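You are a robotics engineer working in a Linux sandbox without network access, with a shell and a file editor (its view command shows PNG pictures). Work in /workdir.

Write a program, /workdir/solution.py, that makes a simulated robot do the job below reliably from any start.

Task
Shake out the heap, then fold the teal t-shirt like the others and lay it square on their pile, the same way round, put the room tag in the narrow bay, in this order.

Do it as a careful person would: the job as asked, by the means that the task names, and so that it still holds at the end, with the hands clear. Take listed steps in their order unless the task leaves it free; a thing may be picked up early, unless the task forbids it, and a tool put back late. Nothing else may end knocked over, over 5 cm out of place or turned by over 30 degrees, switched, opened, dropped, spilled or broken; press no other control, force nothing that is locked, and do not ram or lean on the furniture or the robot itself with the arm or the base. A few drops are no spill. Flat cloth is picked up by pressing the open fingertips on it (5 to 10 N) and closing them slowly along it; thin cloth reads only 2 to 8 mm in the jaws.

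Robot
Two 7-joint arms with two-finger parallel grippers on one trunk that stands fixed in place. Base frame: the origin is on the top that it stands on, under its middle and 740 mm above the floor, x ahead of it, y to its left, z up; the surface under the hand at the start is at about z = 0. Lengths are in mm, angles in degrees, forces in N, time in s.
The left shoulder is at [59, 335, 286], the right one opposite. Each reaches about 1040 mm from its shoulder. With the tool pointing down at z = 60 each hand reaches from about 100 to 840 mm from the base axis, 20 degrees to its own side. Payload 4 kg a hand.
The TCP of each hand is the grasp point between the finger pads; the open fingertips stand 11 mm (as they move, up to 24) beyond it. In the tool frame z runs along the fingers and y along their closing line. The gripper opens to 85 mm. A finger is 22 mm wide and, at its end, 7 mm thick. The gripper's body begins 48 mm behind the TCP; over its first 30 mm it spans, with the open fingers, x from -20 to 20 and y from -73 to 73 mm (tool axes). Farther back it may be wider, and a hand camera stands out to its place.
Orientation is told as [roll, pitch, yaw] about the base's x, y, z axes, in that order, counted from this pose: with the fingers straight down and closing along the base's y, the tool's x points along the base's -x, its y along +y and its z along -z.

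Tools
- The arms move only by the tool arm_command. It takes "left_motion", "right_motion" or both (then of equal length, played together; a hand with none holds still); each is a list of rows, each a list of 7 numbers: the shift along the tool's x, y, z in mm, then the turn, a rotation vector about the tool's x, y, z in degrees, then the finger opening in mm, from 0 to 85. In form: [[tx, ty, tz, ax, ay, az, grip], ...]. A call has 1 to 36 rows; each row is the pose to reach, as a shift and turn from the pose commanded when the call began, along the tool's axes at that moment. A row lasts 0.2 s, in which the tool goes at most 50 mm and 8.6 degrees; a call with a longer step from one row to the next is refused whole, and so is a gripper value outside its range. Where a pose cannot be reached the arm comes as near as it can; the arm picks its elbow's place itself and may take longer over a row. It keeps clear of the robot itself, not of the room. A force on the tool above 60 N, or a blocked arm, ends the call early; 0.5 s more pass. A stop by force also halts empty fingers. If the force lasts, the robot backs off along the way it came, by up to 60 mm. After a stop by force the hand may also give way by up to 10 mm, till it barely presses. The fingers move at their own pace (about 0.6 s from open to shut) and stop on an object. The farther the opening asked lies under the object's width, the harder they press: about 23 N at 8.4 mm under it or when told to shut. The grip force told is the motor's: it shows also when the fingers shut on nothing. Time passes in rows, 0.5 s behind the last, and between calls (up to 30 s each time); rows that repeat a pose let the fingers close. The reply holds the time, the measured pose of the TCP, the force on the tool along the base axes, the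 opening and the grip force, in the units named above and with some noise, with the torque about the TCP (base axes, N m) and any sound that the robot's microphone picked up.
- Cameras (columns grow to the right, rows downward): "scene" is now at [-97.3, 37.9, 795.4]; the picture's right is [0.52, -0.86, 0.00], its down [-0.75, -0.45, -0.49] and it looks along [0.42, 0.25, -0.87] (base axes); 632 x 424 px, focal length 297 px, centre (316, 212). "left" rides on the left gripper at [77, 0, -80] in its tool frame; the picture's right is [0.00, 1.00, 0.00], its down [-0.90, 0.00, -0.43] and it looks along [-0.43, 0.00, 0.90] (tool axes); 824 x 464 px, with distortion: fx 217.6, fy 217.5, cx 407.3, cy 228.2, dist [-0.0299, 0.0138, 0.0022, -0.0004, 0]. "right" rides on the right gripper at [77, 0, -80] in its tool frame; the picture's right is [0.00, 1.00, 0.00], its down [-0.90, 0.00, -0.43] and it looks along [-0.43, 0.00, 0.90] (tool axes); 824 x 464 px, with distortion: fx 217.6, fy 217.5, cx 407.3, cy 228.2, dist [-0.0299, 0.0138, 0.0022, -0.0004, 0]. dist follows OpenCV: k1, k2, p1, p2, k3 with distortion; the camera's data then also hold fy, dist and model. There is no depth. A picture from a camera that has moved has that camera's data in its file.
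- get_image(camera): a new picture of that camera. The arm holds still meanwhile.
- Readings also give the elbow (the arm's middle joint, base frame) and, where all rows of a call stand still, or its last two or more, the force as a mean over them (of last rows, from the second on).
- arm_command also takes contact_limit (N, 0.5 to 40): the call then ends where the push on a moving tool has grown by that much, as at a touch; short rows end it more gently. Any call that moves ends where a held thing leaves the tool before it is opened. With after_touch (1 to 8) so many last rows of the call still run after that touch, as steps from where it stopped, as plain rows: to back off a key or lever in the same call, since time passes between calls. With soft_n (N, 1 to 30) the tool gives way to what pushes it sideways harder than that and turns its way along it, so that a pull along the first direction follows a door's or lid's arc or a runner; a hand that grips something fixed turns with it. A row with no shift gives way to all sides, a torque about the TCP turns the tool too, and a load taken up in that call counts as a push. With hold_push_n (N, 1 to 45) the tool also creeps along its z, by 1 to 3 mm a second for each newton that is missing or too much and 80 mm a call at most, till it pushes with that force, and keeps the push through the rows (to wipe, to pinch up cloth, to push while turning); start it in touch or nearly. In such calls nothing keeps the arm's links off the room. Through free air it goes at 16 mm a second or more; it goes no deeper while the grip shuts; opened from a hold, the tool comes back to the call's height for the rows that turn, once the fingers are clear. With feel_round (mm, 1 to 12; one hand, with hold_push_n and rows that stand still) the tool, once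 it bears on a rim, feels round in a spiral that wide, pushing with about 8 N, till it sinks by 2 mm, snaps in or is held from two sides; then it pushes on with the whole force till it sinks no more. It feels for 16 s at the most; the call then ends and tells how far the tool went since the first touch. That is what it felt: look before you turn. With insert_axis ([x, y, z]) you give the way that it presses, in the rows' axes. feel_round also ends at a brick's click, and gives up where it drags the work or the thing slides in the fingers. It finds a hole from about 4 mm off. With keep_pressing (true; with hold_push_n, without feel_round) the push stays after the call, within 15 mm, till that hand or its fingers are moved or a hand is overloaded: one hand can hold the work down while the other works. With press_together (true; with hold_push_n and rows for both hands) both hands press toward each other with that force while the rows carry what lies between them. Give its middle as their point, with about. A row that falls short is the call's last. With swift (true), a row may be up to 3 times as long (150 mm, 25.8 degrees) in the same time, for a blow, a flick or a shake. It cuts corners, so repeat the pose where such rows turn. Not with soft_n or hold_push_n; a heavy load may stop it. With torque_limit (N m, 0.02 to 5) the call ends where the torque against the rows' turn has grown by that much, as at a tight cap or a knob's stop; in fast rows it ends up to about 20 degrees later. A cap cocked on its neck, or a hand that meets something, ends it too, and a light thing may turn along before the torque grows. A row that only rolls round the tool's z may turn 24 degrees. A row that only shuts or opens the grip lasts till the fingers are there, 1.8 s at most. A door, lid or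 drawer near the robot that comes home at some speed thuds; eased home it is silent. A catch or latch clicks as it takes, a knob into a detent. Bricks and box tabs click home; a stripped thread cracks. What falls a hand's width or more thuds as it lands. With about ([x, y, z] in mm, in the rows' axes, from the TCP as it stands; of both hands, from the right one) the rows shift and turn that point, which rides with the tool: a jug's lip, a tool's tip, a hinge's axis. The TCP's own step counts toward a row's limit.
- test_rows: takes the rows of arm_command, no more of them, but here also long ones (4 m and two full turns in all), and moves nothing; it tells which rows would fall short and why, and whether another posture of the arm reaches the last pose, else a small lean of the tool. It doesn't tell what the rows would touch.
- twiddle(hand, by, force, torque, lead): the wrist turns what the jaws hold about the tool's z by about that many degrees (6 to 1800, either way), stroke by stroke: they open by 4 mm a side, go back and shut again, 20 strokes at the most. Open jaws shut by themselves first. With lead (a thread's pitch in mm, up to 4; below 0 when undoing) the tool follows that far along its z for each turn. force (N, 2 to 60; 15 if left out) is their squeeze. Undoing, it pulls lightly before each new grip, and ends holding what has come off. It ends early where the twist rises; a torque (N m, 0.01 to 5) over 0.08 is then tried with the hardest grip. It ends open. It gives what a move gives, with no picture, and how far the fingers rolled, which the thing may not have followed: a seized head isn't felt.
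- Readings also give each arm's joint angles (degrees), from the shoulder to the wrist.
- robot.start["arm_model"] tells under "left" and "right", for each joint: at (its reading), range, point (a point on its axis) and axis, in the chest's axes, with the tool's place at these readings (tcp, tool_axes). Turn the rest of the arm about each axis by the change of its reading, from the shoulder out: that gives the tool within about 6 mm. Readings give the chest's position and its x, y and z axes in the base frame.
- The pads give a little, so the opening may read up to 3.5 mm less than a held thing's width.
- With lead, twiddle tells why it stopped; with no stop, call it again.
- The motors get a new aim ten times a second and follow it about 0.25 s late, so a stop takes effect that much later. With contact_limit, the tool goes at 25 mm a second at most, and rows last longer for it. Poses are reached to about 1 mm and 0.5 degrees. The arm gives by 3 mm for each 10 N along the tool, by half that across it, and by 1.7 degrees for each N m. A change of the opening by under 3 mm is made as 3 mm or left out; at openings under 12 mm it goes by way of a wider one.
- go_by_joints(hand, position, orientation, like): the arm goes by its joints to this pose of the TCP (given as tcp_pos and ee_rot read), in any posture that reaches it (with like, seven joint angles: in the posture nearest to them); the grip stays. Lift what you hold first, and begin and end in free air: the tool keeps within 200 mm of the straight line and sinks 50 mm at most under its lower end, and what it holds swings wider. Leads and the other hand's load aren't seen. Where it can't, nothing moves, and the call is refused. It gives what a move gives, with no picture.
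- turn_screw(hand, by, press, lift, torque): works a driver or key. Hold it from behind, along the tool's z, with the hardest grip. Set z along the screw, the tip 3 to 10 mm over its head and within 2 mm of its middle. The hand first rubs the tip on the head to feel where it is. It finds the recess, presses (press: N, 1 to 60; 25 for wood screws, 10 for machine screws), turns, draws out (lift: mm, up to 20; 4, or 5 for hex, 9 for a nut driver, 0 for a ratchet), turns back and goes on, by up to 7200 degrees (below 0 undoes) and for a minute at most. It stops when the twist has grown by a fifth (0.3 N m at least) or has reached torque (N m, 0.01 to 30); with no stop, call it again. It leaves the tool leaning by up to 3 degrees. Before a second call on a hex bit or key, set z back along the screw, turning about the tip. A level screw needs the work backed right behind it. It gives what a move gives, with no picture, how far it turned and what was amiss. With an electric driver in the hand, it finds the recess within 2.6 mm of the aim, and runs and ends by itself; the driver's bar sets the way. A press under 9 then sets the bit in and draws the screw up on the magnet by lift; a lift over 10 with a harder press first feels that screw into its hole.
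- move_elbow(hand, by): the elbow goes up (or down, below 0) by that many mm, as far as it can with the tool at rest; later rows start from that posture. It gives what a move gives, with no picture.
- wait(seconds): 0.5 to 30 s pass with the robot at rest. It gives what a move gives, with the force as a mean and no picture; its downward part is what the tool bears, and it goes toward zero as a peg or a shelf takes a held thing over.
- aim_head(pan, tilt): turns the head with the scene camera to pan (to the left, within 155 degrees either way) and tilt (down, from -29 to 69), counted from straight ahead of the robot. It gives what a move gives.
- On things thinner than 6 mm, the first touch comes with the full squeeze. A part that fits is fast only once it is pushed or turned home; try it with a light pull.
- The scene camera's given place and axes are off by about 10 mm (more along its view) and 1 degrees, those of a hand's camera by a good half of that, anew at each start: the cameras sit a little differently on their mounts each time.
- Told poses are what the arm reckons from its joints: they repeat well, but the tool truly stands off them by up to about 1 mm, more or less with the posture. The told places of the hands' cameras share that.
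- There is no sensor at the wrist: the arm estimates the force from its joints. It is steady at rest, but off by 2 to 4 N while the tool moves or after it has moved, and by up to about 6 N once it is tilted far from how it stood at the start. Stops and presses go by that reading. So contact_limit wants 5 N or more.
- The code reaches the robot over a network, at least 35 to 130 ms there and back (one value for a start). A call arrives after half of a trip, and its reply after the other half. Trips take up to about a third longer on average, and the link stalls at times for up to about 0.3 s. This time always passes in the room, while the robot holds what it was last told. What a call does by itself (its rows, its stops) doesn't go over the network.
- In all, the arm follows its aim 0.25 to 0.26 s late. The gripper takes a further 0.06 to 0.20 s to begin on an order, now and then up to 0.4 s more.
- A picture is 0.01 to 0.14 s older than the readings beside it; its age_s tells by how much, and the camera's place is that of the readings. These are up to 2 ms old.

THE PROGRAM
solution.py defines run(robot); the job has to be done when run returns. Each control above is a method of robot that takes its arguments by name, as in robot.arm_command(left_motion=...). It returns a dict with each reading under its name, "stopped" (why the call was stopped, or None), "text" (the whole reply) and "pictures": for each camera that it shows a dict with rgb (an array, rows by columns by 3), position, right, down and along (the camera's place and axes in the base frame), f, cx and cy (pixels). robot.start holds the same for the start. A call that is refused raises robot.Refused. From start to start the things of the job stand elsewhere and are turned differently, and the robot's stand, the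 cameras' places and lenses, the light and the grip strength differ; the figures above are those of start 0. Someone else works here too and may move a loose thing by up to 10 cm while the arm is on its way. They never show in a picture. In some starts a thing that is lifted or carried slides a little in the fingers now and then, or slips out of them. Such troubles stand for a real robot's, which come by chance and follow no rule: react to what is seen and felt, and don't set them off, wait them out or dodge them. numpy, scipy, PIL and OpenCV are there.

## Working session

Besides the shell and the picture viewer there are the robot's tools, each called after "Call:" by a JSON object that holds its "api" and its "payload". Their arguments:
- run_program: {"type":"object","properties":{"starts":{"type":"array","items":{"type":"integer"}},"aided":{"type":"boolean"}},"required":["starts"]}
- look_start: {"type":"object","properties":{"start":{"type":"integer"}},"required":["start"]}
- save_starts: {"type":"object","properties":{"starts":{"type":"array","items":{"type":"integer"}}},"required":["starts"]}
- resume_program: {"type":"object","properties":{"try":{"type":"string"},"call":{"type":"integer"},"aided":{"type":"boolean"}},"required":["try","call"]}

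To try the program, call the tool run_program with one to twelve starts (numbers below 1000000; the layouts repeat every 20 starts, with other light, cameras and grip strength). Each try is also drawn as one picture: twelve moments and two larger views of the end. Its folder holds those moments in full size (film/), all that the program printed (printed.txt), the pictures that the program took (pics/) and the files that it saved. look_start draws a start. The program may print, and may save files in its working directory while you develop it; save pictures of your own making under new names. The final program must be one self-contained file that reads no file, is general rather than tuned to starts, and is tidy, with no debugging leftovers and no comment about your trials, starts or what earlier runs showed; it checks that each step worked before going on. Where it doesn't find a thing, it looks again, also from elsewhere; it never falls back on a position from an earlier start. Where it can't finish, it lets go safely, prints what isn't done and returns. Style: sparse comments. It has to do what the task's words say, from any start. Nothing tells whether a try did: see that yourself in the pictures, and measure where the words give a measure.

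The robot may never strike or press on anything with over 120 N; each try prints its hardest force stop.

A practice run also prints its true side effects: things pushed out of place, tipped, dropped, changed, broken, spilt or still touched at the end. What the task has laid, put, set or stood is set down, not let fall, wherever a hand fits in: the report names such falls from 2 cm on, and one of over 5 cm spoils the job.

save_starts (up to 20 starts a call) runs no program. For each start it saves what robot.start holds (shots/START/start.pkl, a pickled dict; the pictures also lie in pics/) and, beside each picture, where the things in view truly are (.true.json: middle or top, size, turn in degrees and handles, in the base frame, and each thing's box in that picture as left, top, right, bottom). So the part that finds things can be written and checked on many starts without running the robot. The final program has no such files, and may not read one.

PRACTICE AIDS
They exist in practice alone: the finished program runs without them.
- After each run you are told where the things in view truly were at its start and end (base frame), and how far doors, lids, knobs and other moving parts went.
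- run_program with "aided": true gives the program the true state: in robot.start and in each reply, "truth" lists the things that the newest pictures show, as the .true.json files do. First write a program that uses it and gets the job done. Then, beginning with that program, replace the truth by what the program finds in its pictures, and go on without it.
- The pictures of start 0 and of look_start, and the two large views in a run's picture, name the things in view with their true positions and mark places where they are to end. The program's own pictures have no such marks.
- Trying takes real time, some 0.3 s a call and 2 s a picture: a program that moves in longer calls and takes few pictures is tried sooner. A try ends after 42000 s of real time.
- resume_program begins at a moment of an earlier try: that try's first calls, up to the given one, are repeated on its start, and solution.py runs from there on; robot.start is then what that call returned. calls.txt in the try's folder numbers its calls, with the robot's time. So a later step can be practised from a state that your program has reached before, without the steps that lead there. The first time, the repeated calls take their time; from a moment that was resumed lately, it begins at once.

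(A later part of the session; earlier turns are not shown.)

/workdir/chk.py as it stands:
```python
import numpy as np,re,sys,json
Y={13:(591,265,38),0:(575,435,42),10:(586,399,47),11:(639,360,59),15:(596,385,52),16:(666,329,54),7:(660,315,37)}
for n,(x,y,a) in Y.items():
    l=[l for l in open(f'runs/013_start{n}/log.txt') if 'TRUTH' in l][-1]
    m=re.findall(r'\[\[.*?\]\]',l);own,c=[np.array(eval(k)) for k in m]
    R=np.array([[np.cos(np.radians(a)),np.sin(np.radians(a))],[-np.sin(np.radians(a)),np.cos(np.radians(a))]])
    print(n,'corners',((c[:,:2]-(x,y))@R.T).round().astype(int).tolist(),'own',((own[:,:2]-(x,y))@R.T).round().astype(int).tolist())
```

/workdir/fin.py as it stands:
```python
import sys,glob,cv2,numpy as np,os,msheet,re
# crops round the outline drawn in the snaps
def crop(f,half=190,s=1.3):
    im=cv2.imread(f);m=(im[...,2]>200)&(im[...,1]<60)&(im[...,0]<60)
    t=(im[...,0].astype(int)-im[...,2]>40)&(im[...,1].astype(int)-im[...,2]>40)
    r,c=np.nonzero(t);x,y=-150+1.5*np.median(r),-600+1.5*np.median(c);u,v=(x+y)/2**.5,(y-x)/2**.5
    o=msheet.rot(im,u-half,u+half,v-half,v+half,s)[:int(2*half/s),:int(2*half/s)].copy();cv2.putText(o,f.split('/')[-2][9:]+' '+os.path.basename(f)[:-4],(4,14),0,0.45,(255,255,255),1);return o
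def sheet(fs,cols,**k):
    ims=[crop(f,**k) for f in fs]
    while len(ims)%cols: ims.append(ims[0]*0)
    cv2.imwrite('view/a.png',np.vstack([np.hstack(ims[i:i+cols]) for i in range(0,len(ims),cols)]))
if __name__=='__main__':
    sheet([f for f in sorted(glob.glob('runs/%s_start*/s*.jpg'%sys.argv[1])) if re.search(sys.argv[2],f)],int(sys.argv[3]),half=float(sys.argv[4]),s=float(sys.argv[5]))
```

Call:
{"api": "run_program", "payload": {"starts": [21,23,25,27,29,22,24,26,28,37], "aided": true}}

```text
start 21: the program ran to its end; ended at 248 s after 131 calls; force stops 0; side effects: none; picture: runs/014_start21/film.png
truly, at the start (base frame, mm): teal t-shirt middle [498.0, 695.0, 32.0], its own corners (two of the hem, then the upper outer ends) [[448.0, 633.0, 1.0], [491.0, 693.0, 1.0], [604.0, 665.0, 1.0], [404.0, 706.0, 1.0]], the middle of its top edge [571.0, 742.0, 5.0], 21% lying open; room tag middle [144.0, -195.0, 9.0], turned 26.0 degrees; narrow bay top [697.0, 266.0, 6.0], turned 44.0 degrees; folded yellow t-shirt middle [592.0, 378.0, 37.0], turned 45.0 degrees; folded red t-shirt middle [587.0, 383.0, 16.0], turned 43.0 degrees; washing tray middle [609.0, 357.0, 9.0], turned 44.0 degrees
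truly, at the end (base frame, mm): teal t-shirt middle [598.0, 373.0, 62.0], its own corners (two of the hem, then the upper outer ends) [[529.0, 420.0, 65.0], [569.0, 458.0, 68.0], [641.0, 395.0, 70.0], [566.0, 342.0, 57.0]], the middle of its top edge [516.0, 435.0, 49.0], 26% lying open; room tag middle [682.0, 249.0, 15.0], turned 44.0 degrees; narrow bay top [697.0, 266.0, 6.0], turned 44.0 degrees; folded yellow t-shirt middle [592.0, 378.0, 37.0], turned 45.0 degrees; folded red t-shirt middle [587.0, 383.0, 16.0], turned 43.0 degrees; washing tray middle [609.0, 357.0, 9.0], turned 44.0 degrees

start 23: the program ran to its end; ended at 228 s after 122 calls; force stops 0; side effects: none; picture: runs/014_start23/film.png
truly, at the start (base frame, mm): teal t-shirt middle [510.0, 636.0, 32.0], its own corners (two of the hem, then the upper outer ends) [[448.0, 587.0, 1.0], [503.0, 635.0, 1.0], [607.0, 582.0, 1.0], [422.0, 668.0, 1.0]], the middle of its top edge [592.0, 665.0, 5.0], 21% lying open; room tag middle [167.0, -228.0, 9.0], turned 25.0 degrees; narrow bay top [720.0, 234.0, 6.0], turned 41.0 degrees; red tape gun middle [338.0, 756.0, 29.0], turned 45.0 degrees
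truly, at the end (base frame, mm): teal t-shirt middle [625.0, 346.0, 62.0], its own corners (two of the hem, then the upper outer ends) [[548.0, 363.0, 63.0], [588.0, 417.0, 62.0], [627.0, 400.0, 57.0], [570.0, 313.0, 67.0]], the middle of its top edge [548.0, 421.0, 49.0], 27% lying open; room tag middle [702.0, 218.0, 15.0], turned 41.0 degrees; narrow bay top [720.0, 234.0, 6.0], turned 41.0 degrees; folded yellow t-shirt middle [621.0, 351.0, 37.0], turned 42.0 degrees; folded red t-shirt middle [617.0, 357.0, 16.0], turned 41.0 degrees; washing tray middle [636.0, 329.0, 9.0], turned 41.0 degrees

start 25: the program ran to its end; ended at 238 s after 123 calls; force stops 0; side effects: none; picture: runs/014_start25/film.png
truly, at the start (base frame, mm): teal t-shirt middle [465.0, 664.0, 32.0], its own corners (two of the hem, then the upper outer ends) [[415.0, 603.0, 1.0], [458.0, 661.0, 1.0], [572.0, 634.0, 1.0], [371.0, 675.0, 1.0]], the middle of its top edge [538.0, 711.0, 5.0], 21% lying open; room tag middle [131.0, -194.0, 9.0], turned 46.0 degrees; narrow bay top [703.0, 272.0, 6.0], turned 42.0 degrees; folded yellow t-shirt middle [603.0, 387.0, 37.0], turned 42.0 degrees
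truly, at the end (base frame, mm): teal t-shirt middle [610.0, 387.0, 61.0], its own corners (two of the hem, then the upper outer ends) [[530.0, 435.0, 61.0], [586.0, 467.0, 65.0], [690.0, 431.0, 48.0], [592.0, 408.0, 52.0]], the middle of its top edge [537.0, 457.0, 54.0], 26% lying open; room tag middle [691.0, 261.0, 15.0], turned 43.0 degrees; narrow bay top [708.0, 278.0, 6.0], turned 43.0 degrees; folded yellow t-shirt middle [605.0, 391.0, 37.0], turned 44.0 degrees; folded red t-shirt middle [600.0, 397.0, 16.0], turned 42.0 degrees; washing tray middle [622.0, 371.0, 9.0], turned 43.0 degrees

start 27: the program ran to its end; ended at 275 s after 136 calls; force stops 0; side effects: none; picture: runs/014_start27/film.png
truly, at the start (base frame, mm): teal t-shirt middle [532.0, 611.0, 32.0], its own corners (two of the hem, then the upper outer ends) [[479.0, 552.0, 1.0], [525.0, 608.0, 1.0], [637.0, 575.0, 1.0], [439.0, 627.0, 1.0]], the middle of its top edge [608.0, 653.0, 5.0], 21% lying open; room tag middle [221.0, -273.0, 9.0], turned 40.0 degrees; narrow bay top [749.0, 190.0, 6.0], turned 37.0 degrees; red tape gun middle [373.0, 720.0, 29.0], turned 45.0 degrees; folded yellow t-shirt middle [660.0, 315.0, 37.0], turned 37.0 degrees; folded red t-shirt middle [659.0, 324.0, 16.0], turned 36.0 degrees; washing tray middle [674.0, 292.0, 9.0], turned 37.0 degrees
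truly, at the end (base frame, mm): teal t-shirt middle [669.0, 305.0, 64.0], its own corners (two of the hem, then the upper outer ends) [[647.0, 340.0, 76.0], [680.0, 397.0, 53.0], [721.0, 356.0, 66.0], [607.0, 298.0, 67.0]], the middle of its top edge [607.0, 393.0, 55.0], 29% lying open; room tag middle [731.0, 174.0, 15.0], turned 37.0 degrees; narrow bay top [749.0, 190.0, 6.0], turned 37.0 degrees; folded yellow t-shirt middle [660.0, 315.0, 37.0], turned 37.0 degrees; folded red t-shirt middle [659.0, 324.0, 16.0], turned 36.0 degrees; washing tray middle [674.0, 292.0, 9.0], turned 37.0 degrees

start 29: the program ran to its end; ended at 211 s after 111 calls; force stops 0; side effects: none; picture: runs/014_start29/film.png
truly, at the start (base frame, mm): teal t-shirt middle [462.0, 691.0, 32.0], its own corners (two of the hem, then the upper outer ends) [[406.0, 634.0, 1.0], [454.0, 689.0, 1.0], [565.0, 652.0, 1.0], [369.0, 711.0, 1.0]], the middle of its top edge [539.0, 731.0, 5.0], 20% lying open; room tag middle [128.0, -192.0, 9.0], turned 37.0 degrees; narrow bay top [722.0, 295.0, 6.0], turned 51.0 degrees; red tape gun middle [303.0, 791.0, 29.0], turned 45.0 degrees; folded yellow t-shirt middle [605.0, 394.0, 37.0], turned 51.0 degrees; folded red t-shirt middle [594.0, 395.0, 16.0], turned 50.0 degrees; washing tray middle [624.0, 375.0, 9.0], turned 51.0 degrees
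truly, at the end (base frame, mm): teal t-shirt middle [366.0, 149.0, 8.0], its own corners (two of the hem, then the upper outer ends) [[234.0, -21.0, 18.0], [190.0, 18.0, 13.0], [404.0, 224.0, 24.0], [458.0, 160.0, 25.0]], the middle of its top edge [506.0, 279.0, 2.0], 48% lying open; room tag middle [709.0, 277.0, 15.0], turned 51.0 degrees; narrow bay top [722.0, 295.0, 6.0], turned 51.0 degrees; folded yellow t-shirt middle [605.0, 394.0, 37.0], turned 51.0 degrees; folded red t-shirt middle [594.0, 395.0, 16.0], turned 50.0 degrees; washing tray middle [624.0, 375.0, 9.0], turned 51.0 degrees
Not done: folding the shirt and laying it on the pile, as the shirt does not fold in half.

start 22: the program ran to its end; ended at 258 s after 126 calls; force stops 0; side effects: none; picture: runs/014_start22/film.png
truly, at the start (base frame, mm): teal t-shirt middle [476.0, 676.0, 32.0], its own corners (two of the hem, then the upper outer ends) [[437.0, 607.0, 1.0], [469.0, 673.0, 1.0], [586.0, 665.0, 1.0], [382.0, 672.0, 1.0]], the middle of its top edge [540.0, 735.0, 5.0], 20% lying open; room tag middle [150.0, -216.0, 9.0], turned 20.0 degrees; narrow bay top [700.0, 289.0, 6.0], turned 52.0 degrees; folded yellow t-shirt middle [581.0, 386.0, 37.0], turned 52.0 degrees; folded red t-shirt middle [570.0, 387.0, 16.0], turned 51.0 degrees; red tape gun middle [303.0, 791.0, 29.0], turned 45.0 degrees
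truly, at the end (base frame, mm): teal t-shirt middle [588.0, 378.0, 63.0], its own corners (two of the hem, then the upper outer ends) [[533.0, 410.0, 55.0], [568.0, 439.0, 60.0], [587.0, 436.0, 68.0], [534.0, 366.0, 61.0]], the middle of its top edge [507.0, 444.0, 49.0], 27% lying open; room tag middle [684.0, 269.0, 15.0], turned 52.0 degrees; narrow bay top [700.0, 289.0, 6.0], turned 52.0 degrees; folded yellow t-shirt middle [581.0, 386.0, 37.0], turned 52.0 degrees; folded red t-shirt middle [570.0, 387.0, 16.0], turned 51.0 degrees; washing tray middle [601.0, 368.0, 9.0], turned 52.0 degrees

start 24: the program ran to its end; ended at 216 s after 110 calls; force stops 0; side effects: none; picture: runs/014_start24/film.png
truly, at the start (base frame, mm): teal t-shirt middle [545.0, 629.0, 32.0], its own corners (two of the hem, then the upper outer ends) [[492.0, 570.0, 1.0], [538.0, 627.0, 1.0], [649.0, 593.0, 1.0], [452.0, 645.0, 1.0]], the middle of its top edge [621.0, 672.0, 5.0], 21% lying open; room tag middle [224.0, -286.0, 9.0], turned 52.0 degrees; narrow bay top [766.0, 209.0, 6.0], turned 44.0 degrees; red tape gun middle [373.0, 720.0, 29.0], turned 45.0 degrees; folded yellow t-shirt middle [661.0, 321.0, 37.0], turned 45.0 degrees
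truly, at the end (base frame, mm): teal t-shirt middle [675.0, 309.0, 61.0], its own corners (two of the hem, then the upper outer ends) [[616.0, 342.0, 55.0], [656.0, 376.0, 57.0], [647.0, 355.0, 68.0], [616.0, 297.0, 57.0]], the middle of its top edge [585.0, 385.0, 49.0], 31% lying open; room tag middle [748.0, 189.0, 15.0], turned 45.0 degrees; narrow bay top [766.0, 209.0, 6.0], turned 44.0 degrees; folded yellow t-shirt middle [662.0, 321.0, 37.0], turned 44.0 degrees; folded red t-shirt middle [656.0, 326.0, 16.0], turned 43.0 degrees; washing tray middle [678.0, 300.0, 9.0], turned 44.0 degrees

start 26: the program ran to its end; ended at 254 s after 136 calls; force stops 0; side effects: none; picture: runs/014_start26/film.png
truly, at the start (base frame, mm): teal t-shirt middle [536.0, 598.0, 32.0], its own corners (two of the hem, then the upper outer ends) [[500.0, 527.0, 1.0], [529.0, 594.0, 1.0], [646.0, 590.0, 1.0], [442.0, 589.0, 1.0]], the middle of its top edge [598.0, 659.0, 5.0], 21% lying open; room tag middle [228.0, -285.0, 9.0], turned 51.0 degrees; narrow bay top [757.0, 221.0, 6.0], turned 40.0 degrees; red tape gun middle [373.0, 720.0, 29.0], turned 45.0 degrees; folded yellow t-shirt middle [659.0, 339.0, 37.0], turned 41.0 degrees; folded red t-shirt middle [656.0, 346.0, 16.0], turned 40.0 degrees; washing tray middle [675.0, 317.0, 9.0], turned 40.0 degrees
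truly, at the end (base frame, mm): teal t-shirt middle [663.0, 334.0, 63.0], its own corners (two of the hem, then the upper outer ends) [[592.0, 378.0, 56.0], [637.0, 403.0, 65.0], [691.0, 385.0, 60.0], [636.0, 246.0, 63.0]], the middle of its top edge [586.0, 410.0, 49.0], 27% lying open; room tag middle [741.0, 205.0, 15.0], turned 41.0 degrees; narrow bay top [757.0, 221.0, 6.0], turned 40.0 degrees; folded yellow t-shirt middle [660.0, 339.0, 37.0], turned 41.0 degrees; folded red t-shirt middle [656.0, 346.0, 16.0], turned 40.0 degrees; washing tray middle [675.0, 317.0, 9.0], turned 40.0 degrees

start 28: the program ran to its end; ended at 219 s after 110 calls; force stops 0; side effects: none; picture: runs/014_start28/film.png
truly, at the start (base frame, mm): teal t-shirt middle [559.0, 626.0, 32.0], its own corners (two of the hem, then the upper outer ends) [[509.0, 564.0, 1.0], [551.0, 623.0, 1.0], [665.0, 596.0, 1.0], [465.0, 637.0, 1.0]], the middle of its top edge [632.0, 673.0, 5.0], 21% lying open; room tag middle [203.0, -259.0, 9.0], turned 34.0 degrees; narrow bay top [778.0, 225.0, 6.0], turned 53.0 degrees; folded yellow t-shirt middle [657.0, 318.0, 37.0], turned 54.0 degrees; folded red t-shirt middle [645.0, 319.0, 16.0], turned 53.0 degrees; red tape gun middle [373.0, 720.0, 29.0], turned 45.0 degrees; washing tray middle [677.0, 301.0, 9.0], turned 53.0 degrees
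truly, at the end (base frame, mm): teal t-shirt middle [664.0, 312.0, 61.0], its own corners (two of the hem, then the upper outer ends) [[591.0, 337.0, 61.0], [613.0, 365.0, 59.0], [657.0, 369.0, 57.0], [622.0, 290.0, 65.0]], the middle of its top edge [579.0, 378.0, 49.0], 28% lying open; room tag middle [762.0, 204.0, 15.0], turned 53.0 degrees; narrow bay top [778.0, 225.0, 6.0], turned 53.0 degrees; folded yellow t-shirt middle [657.0, 318.0, 37.0], turned 54.0 degrees; folded red t-shirt middle [645.0, 319.0, 16.0], turned 53.0 degrees; washing tray middle [677.0, 301.0, 9.0], turned 53.0 degrees

start 37: the program ran to its end; ended at 246 s after 123 calls; force stops 0; side effects: none; picture: runs/014_start37/film.png
truly, at the start (base frame, mm): teal t-shirt middle [495.0, 696.0, 32.0], its own corners (two of the hem, then the upper outer ends) [[437.0, 643.0, 1.0], [488.0, 695.0, 1.0], [596.0, 651.0, 1.0], [404.0, 722.0, 1.0]], the middle of its top edge [575.0, 732.0, 5.0], 21% lying open; room tag middle [156.0, -178.0, 9.0], turned 61.0 degrees; narrow bay top [713.0, 292.0, 6.0], turned 49.0 degrees; folded yellow t-shirt middle [600.0, 395.0, 37.0], turned 49.0 degrees; folded red t-shirt middle [590.0, 398.0, 16.0], turned 48.0 degrees; red tape gun middle [303.0, 791.0, 29.0], turned 45.0 degrees
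truly, at the end (base frame, mm): teal t-shirt middle [611.0, 386.0, 61.0], its own corners (two of the hem, then the upper outer ends) [[549.0, 430.0, 56.0], [583.0, 445.0, 58.0], [622.0, 457.0, 59.0], [599.0, 434.0, 71.0]], the middle of its top edge [527.0, 452.0, 49.0], 27% lying open; room tag middle [696.0, 272.0, 15.0], turned 48.0 degrees; narrow bay top [713.0, 292.0, 6.0], turned 49.0 degrees; folded yellow t-shirt middle [600.0, 395.0, 37.0], turned 49.0 degrees; folded red t-shirt middle [590.0, 398.0, 16.0], turned 48.0 degrees; washing tray middle [618.0, 376.0, 9.0], turned 49.0 degrees
```

```bash
cd /workdir; for n in 21 23 25 27 29 22 24 26 28 37; do echo "=== $n $(grep -E 'LAID' runs/014_start$n/log.txt | cut -d' ' -f3 | tr '\n' ' ')"; grep -E 'SETBACK|OPEN|PACKAGE|FINAL|STRIP' runs/014_start$n/log.txt | cut -d' ' -f2- | cut -c1-120; grep -E 'SIDE' runs/014_start$n/log.txt | sed -n '2p;$p' | cut -d' ' -f2-; done; python - <<'EOF'
import fin,glob
fs=[]
for n in (21,23,25,27,29,22,24,26,28,37):
    f=sorted(glob.glob('runs/014_start%d/s*.jpg'%n)); fs.append(f[-1])
fin.sheet(fs,5,half=170,s=1.2)
EOF
```

```text
=== 21 hem shoulders 
OPEN sides [ 159. -159.] angle 46.5 43 y -417.0 17.0 hem -412.0 x -192.0 209.0 area 135783
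STRIP [354. 128.] 45.7 440 165
PACKAGE [269.  39.] 45.9 216 172 x -87.0 88.0 full 0.92
PACKAGE [591. 379.] 317.7 224 186 x -95.0 97.0 full 0.91
FINAL beyond (left right collar fold) [ 3.  1.  6. -3.] box [0. 5.] 2.4
SETBACK the fingers missed the tag
SIDE -1 [76, 80, 82, 81, 81, 81, 81, 81, 79, 74]
SIDE 1 [81, 84, 76, 79, 82, 83, 83, 83, 83, 83]
=== 23 hem shoulders 
OPEN sides [ 149. -149.] angle 45.8 46 y -415.0 13.0 hem -411.0 x -228.0 193.0 area 133007
STRIP [376.  79.] 44.9 436 173
PACKAGE [285. -18.] 44.8 223 176 x -91.0 89.0 full 0.92
PACKAGE [623. 353.] 313.4 226 195 x -101.0 101.0 full 0.94
FINAL beyond (left right collar fold) [ 4.  8.  2. -2.] box [-3.  2.] 0.6
SETBACK the load slipped out of the fingers
SIDE -1 [77, 83, 84, 85, 86, 86, 85, 85, 90, 67]
SIDE 1 [79, 81, 81, 85, 87, 87, 88, 87, 87, 77]
=== 25 hem shoulders 
OPEN sides [ 158. -159.] angle 44.6 41 y -419.0 16.0 hem -415.0 x -204.0 195.0 area 138164
STRIP [355. 145.] 44.0 436 165
PACKAGE [258.  61.] 43.8 220 182 x -93.0 98.0 full 0.91
PACKAGE [606. 392.] 312.2 222 191 x -104.0 98.0 full 0.91
FINAL beyond (left right collar fold) [ 2.  8. -7. -7.] box [-1. -0.] -2.7
SETBACK the load slipped out of the fingers
SIDE -1 [79, 81, 81, 81, 81, 82, 81, 78, 75, 69]
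SIDE 1 [89, 85, 81, 81, 82, 83, 83, 82, 81, 78]
=== 27 hem shoulders hem shoulders 
OPEN sides [ 155. -153.] angle 40.1 42 y -430.0 4.0 hem -419.0 x -191.0 197.0 area 132681
STRIP [394.  36.] 38.9 437 178
PACKAGE [289. -53.] 39.6 228 178 x -94.0 92.0 full 0.91
PACKAGE [662. 311.] 308.2 233 200 x -104.0 104.0 full 0.91
FINAL beyond (left right collar fold) [9. 9. 1. 6.] box [-0. -3.] 0.4
SIDE -1 [86, 88, 87, 87, 88, 87, 86, 81, 77, 63]
SIDE 1 [86, 85, 86, 89, 92, 91, 93, 89, 89, 56]
=== 29 hem shoulders 
OPEN sides [ 157. -157.] angle 43.9 41 y -419.0 18.0 hem -414.0 x -210.0 205.0 area 137256
STRIP [355. 140.] 41.7 438 167
STRIP [354. 139.] 42.2 435 168
STRIP [352. 138.] 42.3 431 168
SETBACK the shirt does not fold in half
SIDE -1 [77, 80, 76, 76, 76, 79, 80, 80, 78, 76]
SIDE 1 [71, 74, 76, 81, 84, 87, 91, 93, 93, 79]
=== 22 shoulders hem shoulders 
OPEN sides [ 157. -158.] angle 41.3 38 y -426.0 15.0 hem -415.0 x -206.0 188.0 area 133137
OPEN sides [ 154. -154.] angle 43.8 42 y -412.0 16.0 hem -409.0 x -191.0 199.0 area 132424
STRIP [338. 109.] 42.9 431 167
PACKAGE [236.   9.] 47.1 227 171 x -91.0 90.0 full 0.91
PACKAGE [581. 381.] 322.1 228 180 x -93.0 96.0 full 0.94
FINAL beyond (left right collar fold) [-0. -1.  1.  1.] box [2. 0.] -0.8
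SIDE -1 [82, 83, 82, 81, 82, 82, 84, 83, 81, 70]
SIDE 1 [78, 76, 80, 81, 83, 84, 84, 82, 76, 58]
=== 24 hem shoulders 
OPEN sides [ 156. -156.] angle 43.4 41 y -420.0 15.0 hem -407.0 x -200.0 191.0 area 132737
STRIP [390.  41.] 40.6 436 180
PACKAGE [280. -58.] 41.4 241 180 x -94.0 94.0 full 0.90
PACKAGE [670. 314.] 315.0 239 206 x -106.0 106.0 full 0.92
FINAL beyond (left right collar fold) [ 9. 15. -1. 14.] box [-3. -7.] -0.4
SIDE -1 [83, 84, 83, 82, 82, 82, 81, 79, 76, 70]
SIDE 1 [72, 83, 86, 89, 93, 96, 96, 97, 92, 76]
=== 26 hem shoulders 
OPEN sides [ 157. -157.] angle 43.2 43 y -418.0 12.0 hem -415.0 x -191.0 180.0 area 134165
STRIP [393.  35.] 42.8 435 172
PACKAGE [303. -50.] 42.6 214 172 x -88.0 88.0 full 0.91
PACKAGE [660. 339.] 313.9 218 190 x -104.0 100.0 full 0.96
FINAL beyond (left right collar fold) [11.  3. -1. -5.] box [-1.  2.] 2.2
SETBACK the load slipped out of the fingers
SETBACK the load slipped out of the fingers
SIDE -1 [80, 82, 73, 75, 77, 78, 78, 79, 77, 72]
SIDE 1 [90, 91, 92, 90, 90, 89, 87, 84, 80, 53]
=== 28 hem shoulders 
OPEN sides [ 158. -158.] angle 44.7 42 y -416.0 15.0 hem -414.0 x -200.0 191.0 area 137601
STRIP [393.  28.] 43.5 439 178
PACKAGE [304. -65.] 43.1 225 176 x -90.0 90.0 full 0.93
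PACKAGE [660. 317.] 325.7 228 193 x -101.0 101.0 full 0.95
FINAL beyond (left right collar fold) [ 6.  6. -0.  1.] box [-1. -1.] 0.4
SIDE -1 [92, 89, 87, 88, 88, 88, 87, 86, 82, 78]
SIDE 1 [83, 84, 87, 87, 87, 88, 88, 87, 85, 81]
=== 37 shoulders hem shoulders 
OPEN sides [ 157. -157.] angle 42.7 38 y -421.0 19.0 hem -412.0 x -205.0 177.0 area 131923
OPEN sides [ 159. -159.] angle 43.1 38 y -413.0 18.0 hem -406.0 x -215.0 188.0 area 136298
STRIP [341. 139.] 42.1 440 169
PACKAGE [241.  48.] 44.1 228 172 x -90.0 88.0 full 0.90
PACKAGE [604. 388.] 318.9 226 188 x -98.0 97.0 full 0.94
FINAL beyond (left right collar fold) [ 3.  3. -5.  4.] box [ 1. -4.] -0.9
SIDE -1 [79, 79, 81, 83, 83, 83, 82, 78, 74, 66]
SIDE 1 [83, 84, 84, 86, 89, 90, 92, 92, 88, 76]
```

View /workdir/view/a.png

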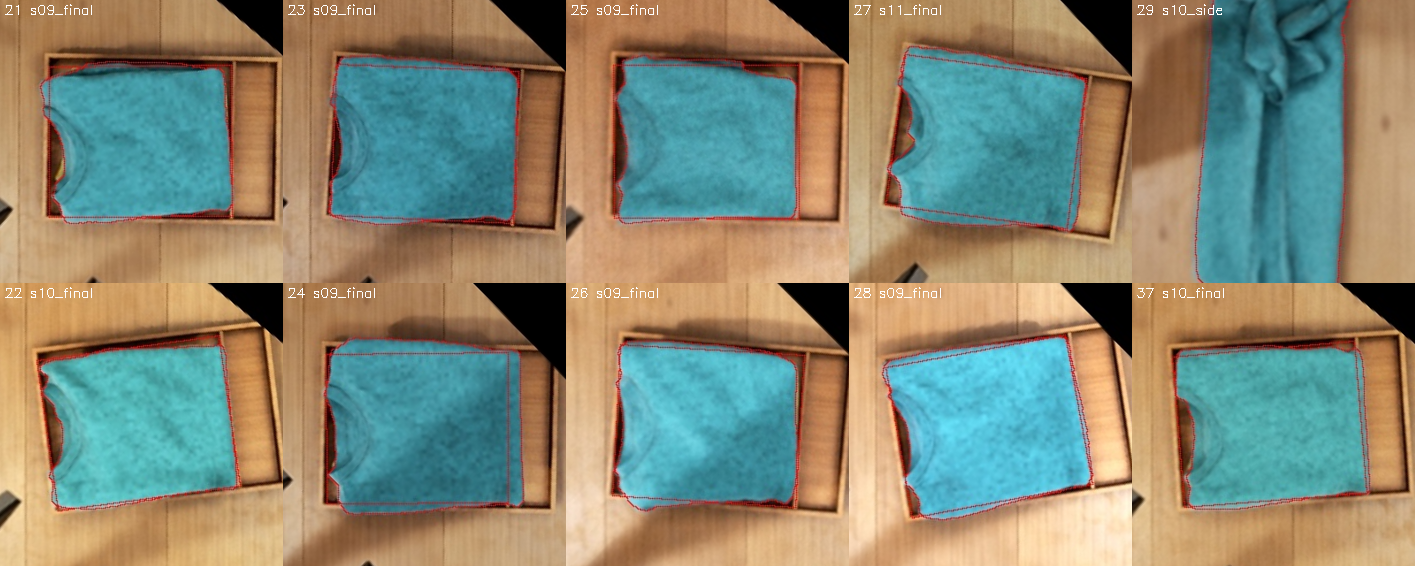

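```bash
cd /workdir && grep -A9 'STRIP' runs/014_start29/log.txt | grep -v TRUTH | cut -c1-230 | head -30; for d in runs/014_start*; do grep -A4 STRIP $d/log.txt | grep hold_push | head -1 | grep -o 'w [0-9.]*' | tr '\n' ' '; echo $d; done; python - <<'EOF'
import cv2,numpy as np,msheet,glob
fs=sorted(glob.glob('runs/014_start29/s*.jpg'))[-4:]+[sorted(glob.glob('runs/014_start%d/s*.jpg'%n))[-3] for n in (21,28)]
ims=[msheet.rot(cv2.imread(f),370,620,-270,-20,0.7)[:350,:350] for f in fs]
cv2.imwrite('view/a.png',np.vstack([np.hstack(ims[:3]),np.hstack(ims[3:])]))
EOF
```

```text
[2591] STRIP [355. 140.] 41.7 438 167
[2597] MOVE 6 {'swift': True} t=133.5 miss 1 l [447, 321, 90, -228, 2, -2] w 42.3 F [-1.0, -0.5, 1.0] q[-29,31,-40,115,27,41,22] r [548, 211, 91, -228, -1, 6] w 41.7 F [-0.7, -0.6, -1.3] q[56,73,61,25,-62,91,-82] 
[2602] ELBOW right 31 135.5 [50.8, 69.0, 27.8, 25.3, -31.4, 85.2, -87.2]
[2617] MOVE 3  t=136.6 miss 1 l [447, 322, 5, -228, 2, -2] w 42.3 F [-0.5, 0.9, -0.4] q[-21,40,-28,119,36,27,14] r [547, 212, 7, -228, -2, 5] w 41.7 F [0.1, -0.7, -1.9] q[51,75,27,27,-32,79,-86] 
[2684] MOVE 8 {'hold_push_n': 7} t=138.8 miss 5 l [434, 308, 4, -228, 2, -2] w 3.9 F [2.3, 3.5, 6.2] q[-18,39,-26,122,37,25,11] r [533, 201, 4, -228, -2, 5] w 1.2 F [3.0, 1.2, 6.2] q[53,71,26,37,-31,74,-83] 
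[2728] MOVE 5  t=140.5 miss 7 l [446, 319, 62, -228, 2, -2] w 36.0 F [-0.3, 0.0, -0.7] q[-26,33,-35,117,30,36,19] r [545, 211, 60, -228, -2, 7] w 36.3 F [-0.9, 1.3, 0.6] q[50,70,26,28,-31,82,-86] 
[2734] MOVE 7 {'swift': True} t=143.4 miss 2 l [310, 251, 346, -135, -23, 7] w 85.2 F [-0.3, 0.1, -0.4] q[41,12,30,87,-3,106,-55] r [433, 62, 345, -135, 0, 0] w 50.4 F [1.2, -1.0, -0.5] q[32,37,-37,48,22,100,-14] 
[2737] STRIP [354. 139.] 42.2 435 168
[2744] MOVE 6 {'swift': True} t=146.5 miss 1 l [441, 317, 91, -228, -3, -3] w 42.0 F [-1.9, 0.2, -0.5] q[-24,31,-33,111,18,46,29] r [547, 215, 93, -228, -3, 9] w 41.7 F [0.1, 1.0, -2.7] q[52,70,39,26,-45,87,-83] 
[2754] MOVE 3  t=147.6 miss 1 l [441, 317, 7, -228, -3, -3] w 42.0 F [-0.4, 0.0, 0.3] q[-18,41,-25,115,26,33,24] r [546, 213, 7, -228, -4, 7] w 41.7 F [0.9, -1.9, -0.6] q[51,76,37,26,-44,82,-83] 
[2816] MOVE 8 {'hold_push_n': 7} t=149.8 miss 5 l [426, 304, 3, -228, -3, -3] w 3.9 F [1.7, 2.2, 4.9] q[-16,40,-25,118,26,30,21] r [533, 203, 4, -228, -4, 7] w 1.5 F [3.1, 1.5, 4.7] q[54,72,37,38,-44,76,-78] 
[2861] MOVE 5  t=152.1 miss 8 l [438, 315, 62, -228, -3, -3] w 36.0 F [-0.5, 0.5, -2.2] q[-22,34,-30,113,20,41,28] r [544, 213, 58, -228, -3, 8] w 36.3 F [0.9, -0.4, -1.2] q[52,72,36,27,-43,85,-83] 
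[2870] MOVE 7 {'swift': True} t=155.8 miss 1 l [308, 248, 344, -135, -23, 8] w 85.2 F [-0.2, 1.3, -1.5] q[50,13,41,88,-4,106,-54] r [431, 61, 345, -135, 0, 0] w 51.3 F [-0.4, -0.3, -0.6] q[35,35,-26,50,15,98,-10] 
[2873] STRIP [352. 138.] 42.3 431 168
[2880] MOVE 6 {'swift': True} t=158.4 miss 1 l [435, 313, 93, -228, -6, -6] w 42.3 F [-0.2, -1.1, -0.2] q[-27,33,-36,109,16,49,32] r [543, 211, 91, -228, -4, 9] w 42.0 F [-0.4, -0.3, -0.7] q[52,70,41,26,-47,88,-82] 
[2890] MOVE 3  t=159.6 miss 1 l [434, 312, 9, -228, -6, -6] w 42.3 F [-1.0, 0.4, 0.2] q[-22,42,-29,113,22,37,28] r [542, 211, 8, -228, -5, 7] w 42.0 F [1.2, 0.3, -0.5] q[51,76,39,26,-47,83,-82] 
[2950] MOVE 8 {'hold_push_n': 7} t=161.7 miss 7 l [420, 298, 3, -227, -5, -5] w 3.9 F [2.3, 1.6, 6.5] q[-19,42,-27,116,23,32,24] r [529, 200, 5, -228, -5, 8] w 1.2 F [3.4, 1.5, 6.8] q[54,73,38,38,-46,78,-77] 
[2995] MOVE 5  t=164.0 miss 9 l [432, 310, 63, -227, -6, -6] w 36.0 F [-0.1, 0.9, -1.8] q[-25,36,-33,111,18,44,30] r [541, 209, 58, -227, -5, 7] w 36.0 F [0.3, -0.3, 0.3] q[51,72,38,26,-45,86,-82] 
[3004] MOVE 7 {'swift': True} t=167.7 miss 2 l [306, 246, 345, -135, -22, 8] w 85.2 F [0.1, 1.4, -1.0] q[50,13,40,88,-4,105,-55] r [430, 59, 346, -135, 0, 0] w 51.3 F [0.9, -0.5, 0.2] q[36,34,-24,50,13,98,-10] 
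[3007] SETBACK the shirt does not fold in half
[3010] MOVE 2  t=169.0 miss 0 l [306, 246, 405, -135, -17, 6] w 50.1 F [0.2, 0.7, -1.5] q[52,7,38,81,-2,111,-58] 
w 3.4 w 4.2 runs/014_start21
runs/014_start22
w 4.4 w 3.9 runs/014_start23
w 3.9 w 3.9 runs/014_start24
w 3.5 w 4.1 runs/014_start25
w 4.0 w 3.6 runs/014_start26
w 4.9 w 4.3 runs/014_start27
w 5.2 w 3.7 runs/014_start28
w 3.9 w 1.2 runs/014_start29
runs/014_start37
```

View /workdir/view/a.png

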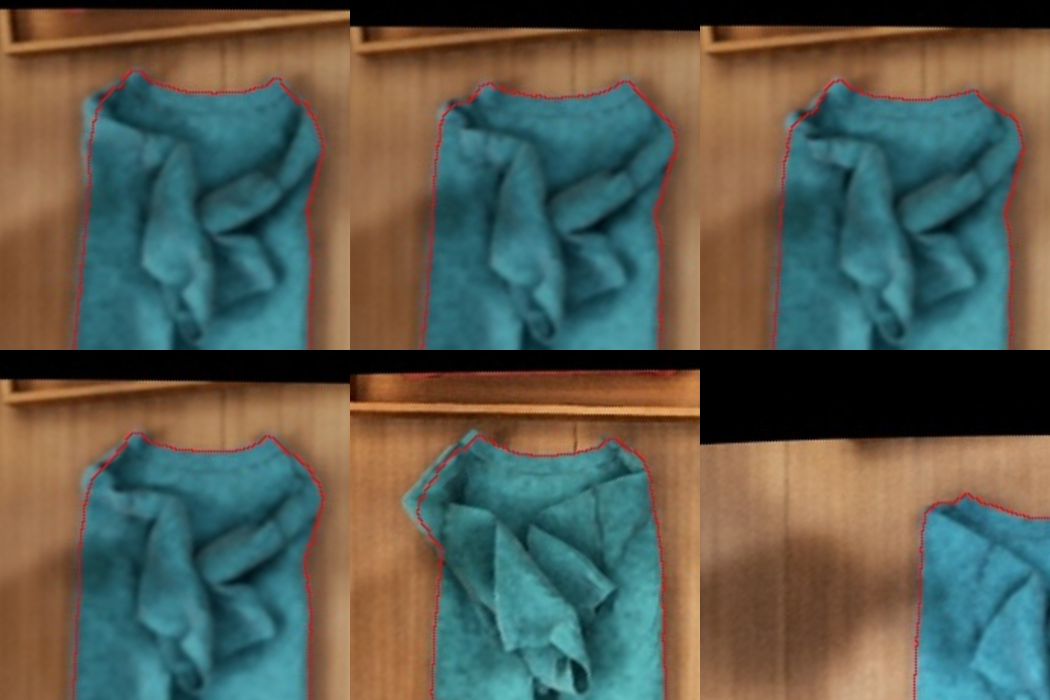

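```bash
cd /workdir && sed -i 's/^Y=.*/Y={21:(592,378,45),23:(621,351,42),25:(605,391,44),27:(660,315,37),22:(581,386,52),24:(662,321,44),26:(660,339,41),28:(657,318,54),37:(600,395,49)}/; s/013_/014_/' chk.py && python chk.py; for n in 21 23 25 26; do echo "== $n"; awk '/FINAL/{f=1} f' runs/014_start$n/log.txt | grep -v -E 'TRUTH|BAY \[|ENDS|ELBOW' | sed -e 's/ q\[[^]]*\]//g' -e 's/{[^}]*}//' | cut -d' ' -f2- | cut -c1-110 | head -42 | grep -B3 -A3 SETBACK; done
```

```text
21 corners [[-78, -108], [84, -100], [71, 112], [-99, 85]] own [[-15, 74], [40, 73], [47, -23], [-44, -7], [-13, 94]]
23 corners [[-84, -108], [90, -102], [98, 100], [-89, 99]] own [[-46, 58], [20, 71], [37, 32], [-63, 6], [-7, 101]]
25 corners [[-87, -104], [73, -102], [92, 95], [-93, 92]] own [[-23, 84], [39, 68], [89, -30], [2, 21], [-3, 95]]
27 corners [[89, -106], [98, 100], [-101, 89], [-84, -117]] own [[5, 28], [65, 53], [73, -4], [-53, 18], [5, 94]]
22 corners [[-92, -105], [80, -111], [84, 104], [-87, 103]] own [[-11, 53], [34, 43], [43, 26], [-45, 25], [0, 94]]
24 corners [[-90, -123], [93, -119], [103, 88], [-105, 82]] own [[-19, 47], [34, 44], [13, 35], [-50, 15], [-11, 100]]
26 corners [[-84, -103], [79, -97], [90, 106], [-87, 95]] own [[-26, 74], [25, 63], [54, 14], [-79, -54], [-9, 102]]
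28 corners [[-82, -107], [89, -107], [95, 105], [-97, 88]] own [[-23, 65], [12, 63], [41, 30], [-43, 12], [3, 98]]
37 corners [[-89, -111], [83, -111], [94, 94], [-91, 92]] own [[-7, 61], [27, 46], [61, 24], [29, 26], [-5, 92]]
== 21
MOVE 2  t=200.2 miss 1 l [146, -195, 22, -244, 0, 0] w 85.1 F [-1.3, -1.1, 0.0] 
MOVE 1  t=201.9 miss 1 l [146, -195, -6, -244, 0, 0] w 85.1 F [-0.1, 0.6, -0.4] 
MOVE 3  t=203.1 miss 0 l [145, -195, -6, -244, 0, 0] w 62.3 F [-1.6, -1.9, 0.1] 
SETBACK the fingers missed the tag
MOVE 3  t=204.5 miss 0 l [145, -195, -6, -244, 0, 0] w 72.6 F [-1.6, -2.0, 0.1] r [329, -561, 290, -90, -6, 5]
MOVE 5  t=206.8 miss 2 l [146, -196, 180, -244, 0, 0] w 72.6 F [-1.1, -0.7, -0.3] r [329, -561, 290, -90, -6, 
MOVE 2  t=207.8 miss 1 r [330, -559, 291, -90, -6, 5] w 49.8 F [-0.8, -1.2, -0.9] 
== 23
MOVE 3  t=194.8 miss 1 l [167, -227, -5, -246, 0, 0] w 74.8 F [1.7, -1.1, 1.1] 
MOVE 13  t=196.3 miss 351 l [291, -126, 31, -240, 0, 0] w 62.3 F [1.4, -1.7, -0.4] 
stopped in row 5 (left hand): the held thing left the tool; the commanded pose is now the measured one | t: 19
SETBACK the load slipped out of the fingers
MOVE 3  t=197.7 miss 0 l [291, -126, 31, -240, 0, 0] w 72.5 F [1.9, -1.1, 0.7] r [329, -561, 290, -90, -6, 5] 
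MOVE 4  t=199.8 miss 1 l [290, -125, 179, -240, 0, 0] w 72.5 F [1.6, -1.2, 1.5] r [329, -561, 290, -90, -6, 5]
MOVE 2  t=200.7 miss 0 r [330, -560, 290, -90, -6, 5] w 50.4 F [-0.8, -1.0, 0.4] 
== 25
MOVE 13  t=210.5 miss 2 l [556, 137, 29, -227, 0, 0] w 65.1 F [-0.2, -0.1, 0.7] 
MOVE 7  t=211.0 miss 184 l [556, 137, 29, -227, 0, 0] w 62.4 F [0.6, 1.1, 1.2] 
stopped in row 1 (left hand): the held thing left the tool; the commanded pose is now the measured one | t: 21
SETBACK the load slipped out of the fingers
MOVE 3  t=212.5 miss 0 l [556, 137, 29, -227, 0, 0] w 72.4 F [0.6, 0.9, 1.2] r [329, -561, 290, -90, -6, 5] w 
MOVE 4  t=213.9 miss 1 l [556, 137, 181, -227, 0, 0] w 72.4 F [-1.5, 0.2, -0.1] r [329, -561, 290, -90, -6, 5]
MOVE 2  t=215.0 miss 0 r [330, -560, 290, -90, -6, 5] w 50.0 F [-1.0, 2.6, -0.3] 
== 26
MOVE 3  t=208.1 miss 0 l [227, -285, -5, -220, 0, 0] w 75.2 F [2.4, 2.1, 0.4] 
MOVE 13  t=210.8 miss 131 l [505, -6, 29, -227, 0, 0] w 62.4 F [0.2, 0.9, -0.7] 
stopped in row 11 (left hand): the held thing left the tool; the commanded pose is now the measured one | t: 2
SETBACK the load slipped out of the fingers
MOVE 3  t=212.3 miss 0 l [505, -6, 29, -227, 0, 0] w 72.4 F [-0.2, 1.5, -0.1] r [329, -560, 290, -90, -6, 5] w
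MOVE 4  t=213.7 miss 1 l [505, -6, 180, -227, 0, 0] w 72.4 F [-0.7, 1.7, -1.0] r [329, -560, 290, -90, -6, 5] 
MOVE 2  t=214.7 miss 0 r [330, -560, 290, -90, -6, 5] w 50.4 F [0.9, 0.6, -0.1] 
--
MOVE 3  t=226.2 miss 0 l [416, -94, -5, -221, 0, 0] w 75.2 F [0.5, 3.6, 2.7] 
MOVE 7  t=228.3 miss 3 l [597, 84, 29, -230, 0, 0] w 62.4 F [-0.5, 1.3, 0.2] 
stopped in row 7 (left hand): the held thing left the tool; the commanded pose is now the measured one | t: 22
SETBACK the load slipped out of the fingers
MOVE 3  t=229.7 miss 0 l [597, 84, 29, -230, 0, 0] w 72.4 F [1.2, 0.8, 0.8] r [330, -560, 290, -90, -6, 5] w 6
MOVE 4  t=231.1 miss 0 l [597, 84, 180, -230, 0, 0] w 72.4 F [1.3, 2.6, 0.3] r [330, -560, 290, -90, -6, 5] w 
MOVE 2  t=232.1 miss 0 r [330, -560, 290, -90, -6, 5] w 60.4 F [0.1, 0.1, -0.5] 
```

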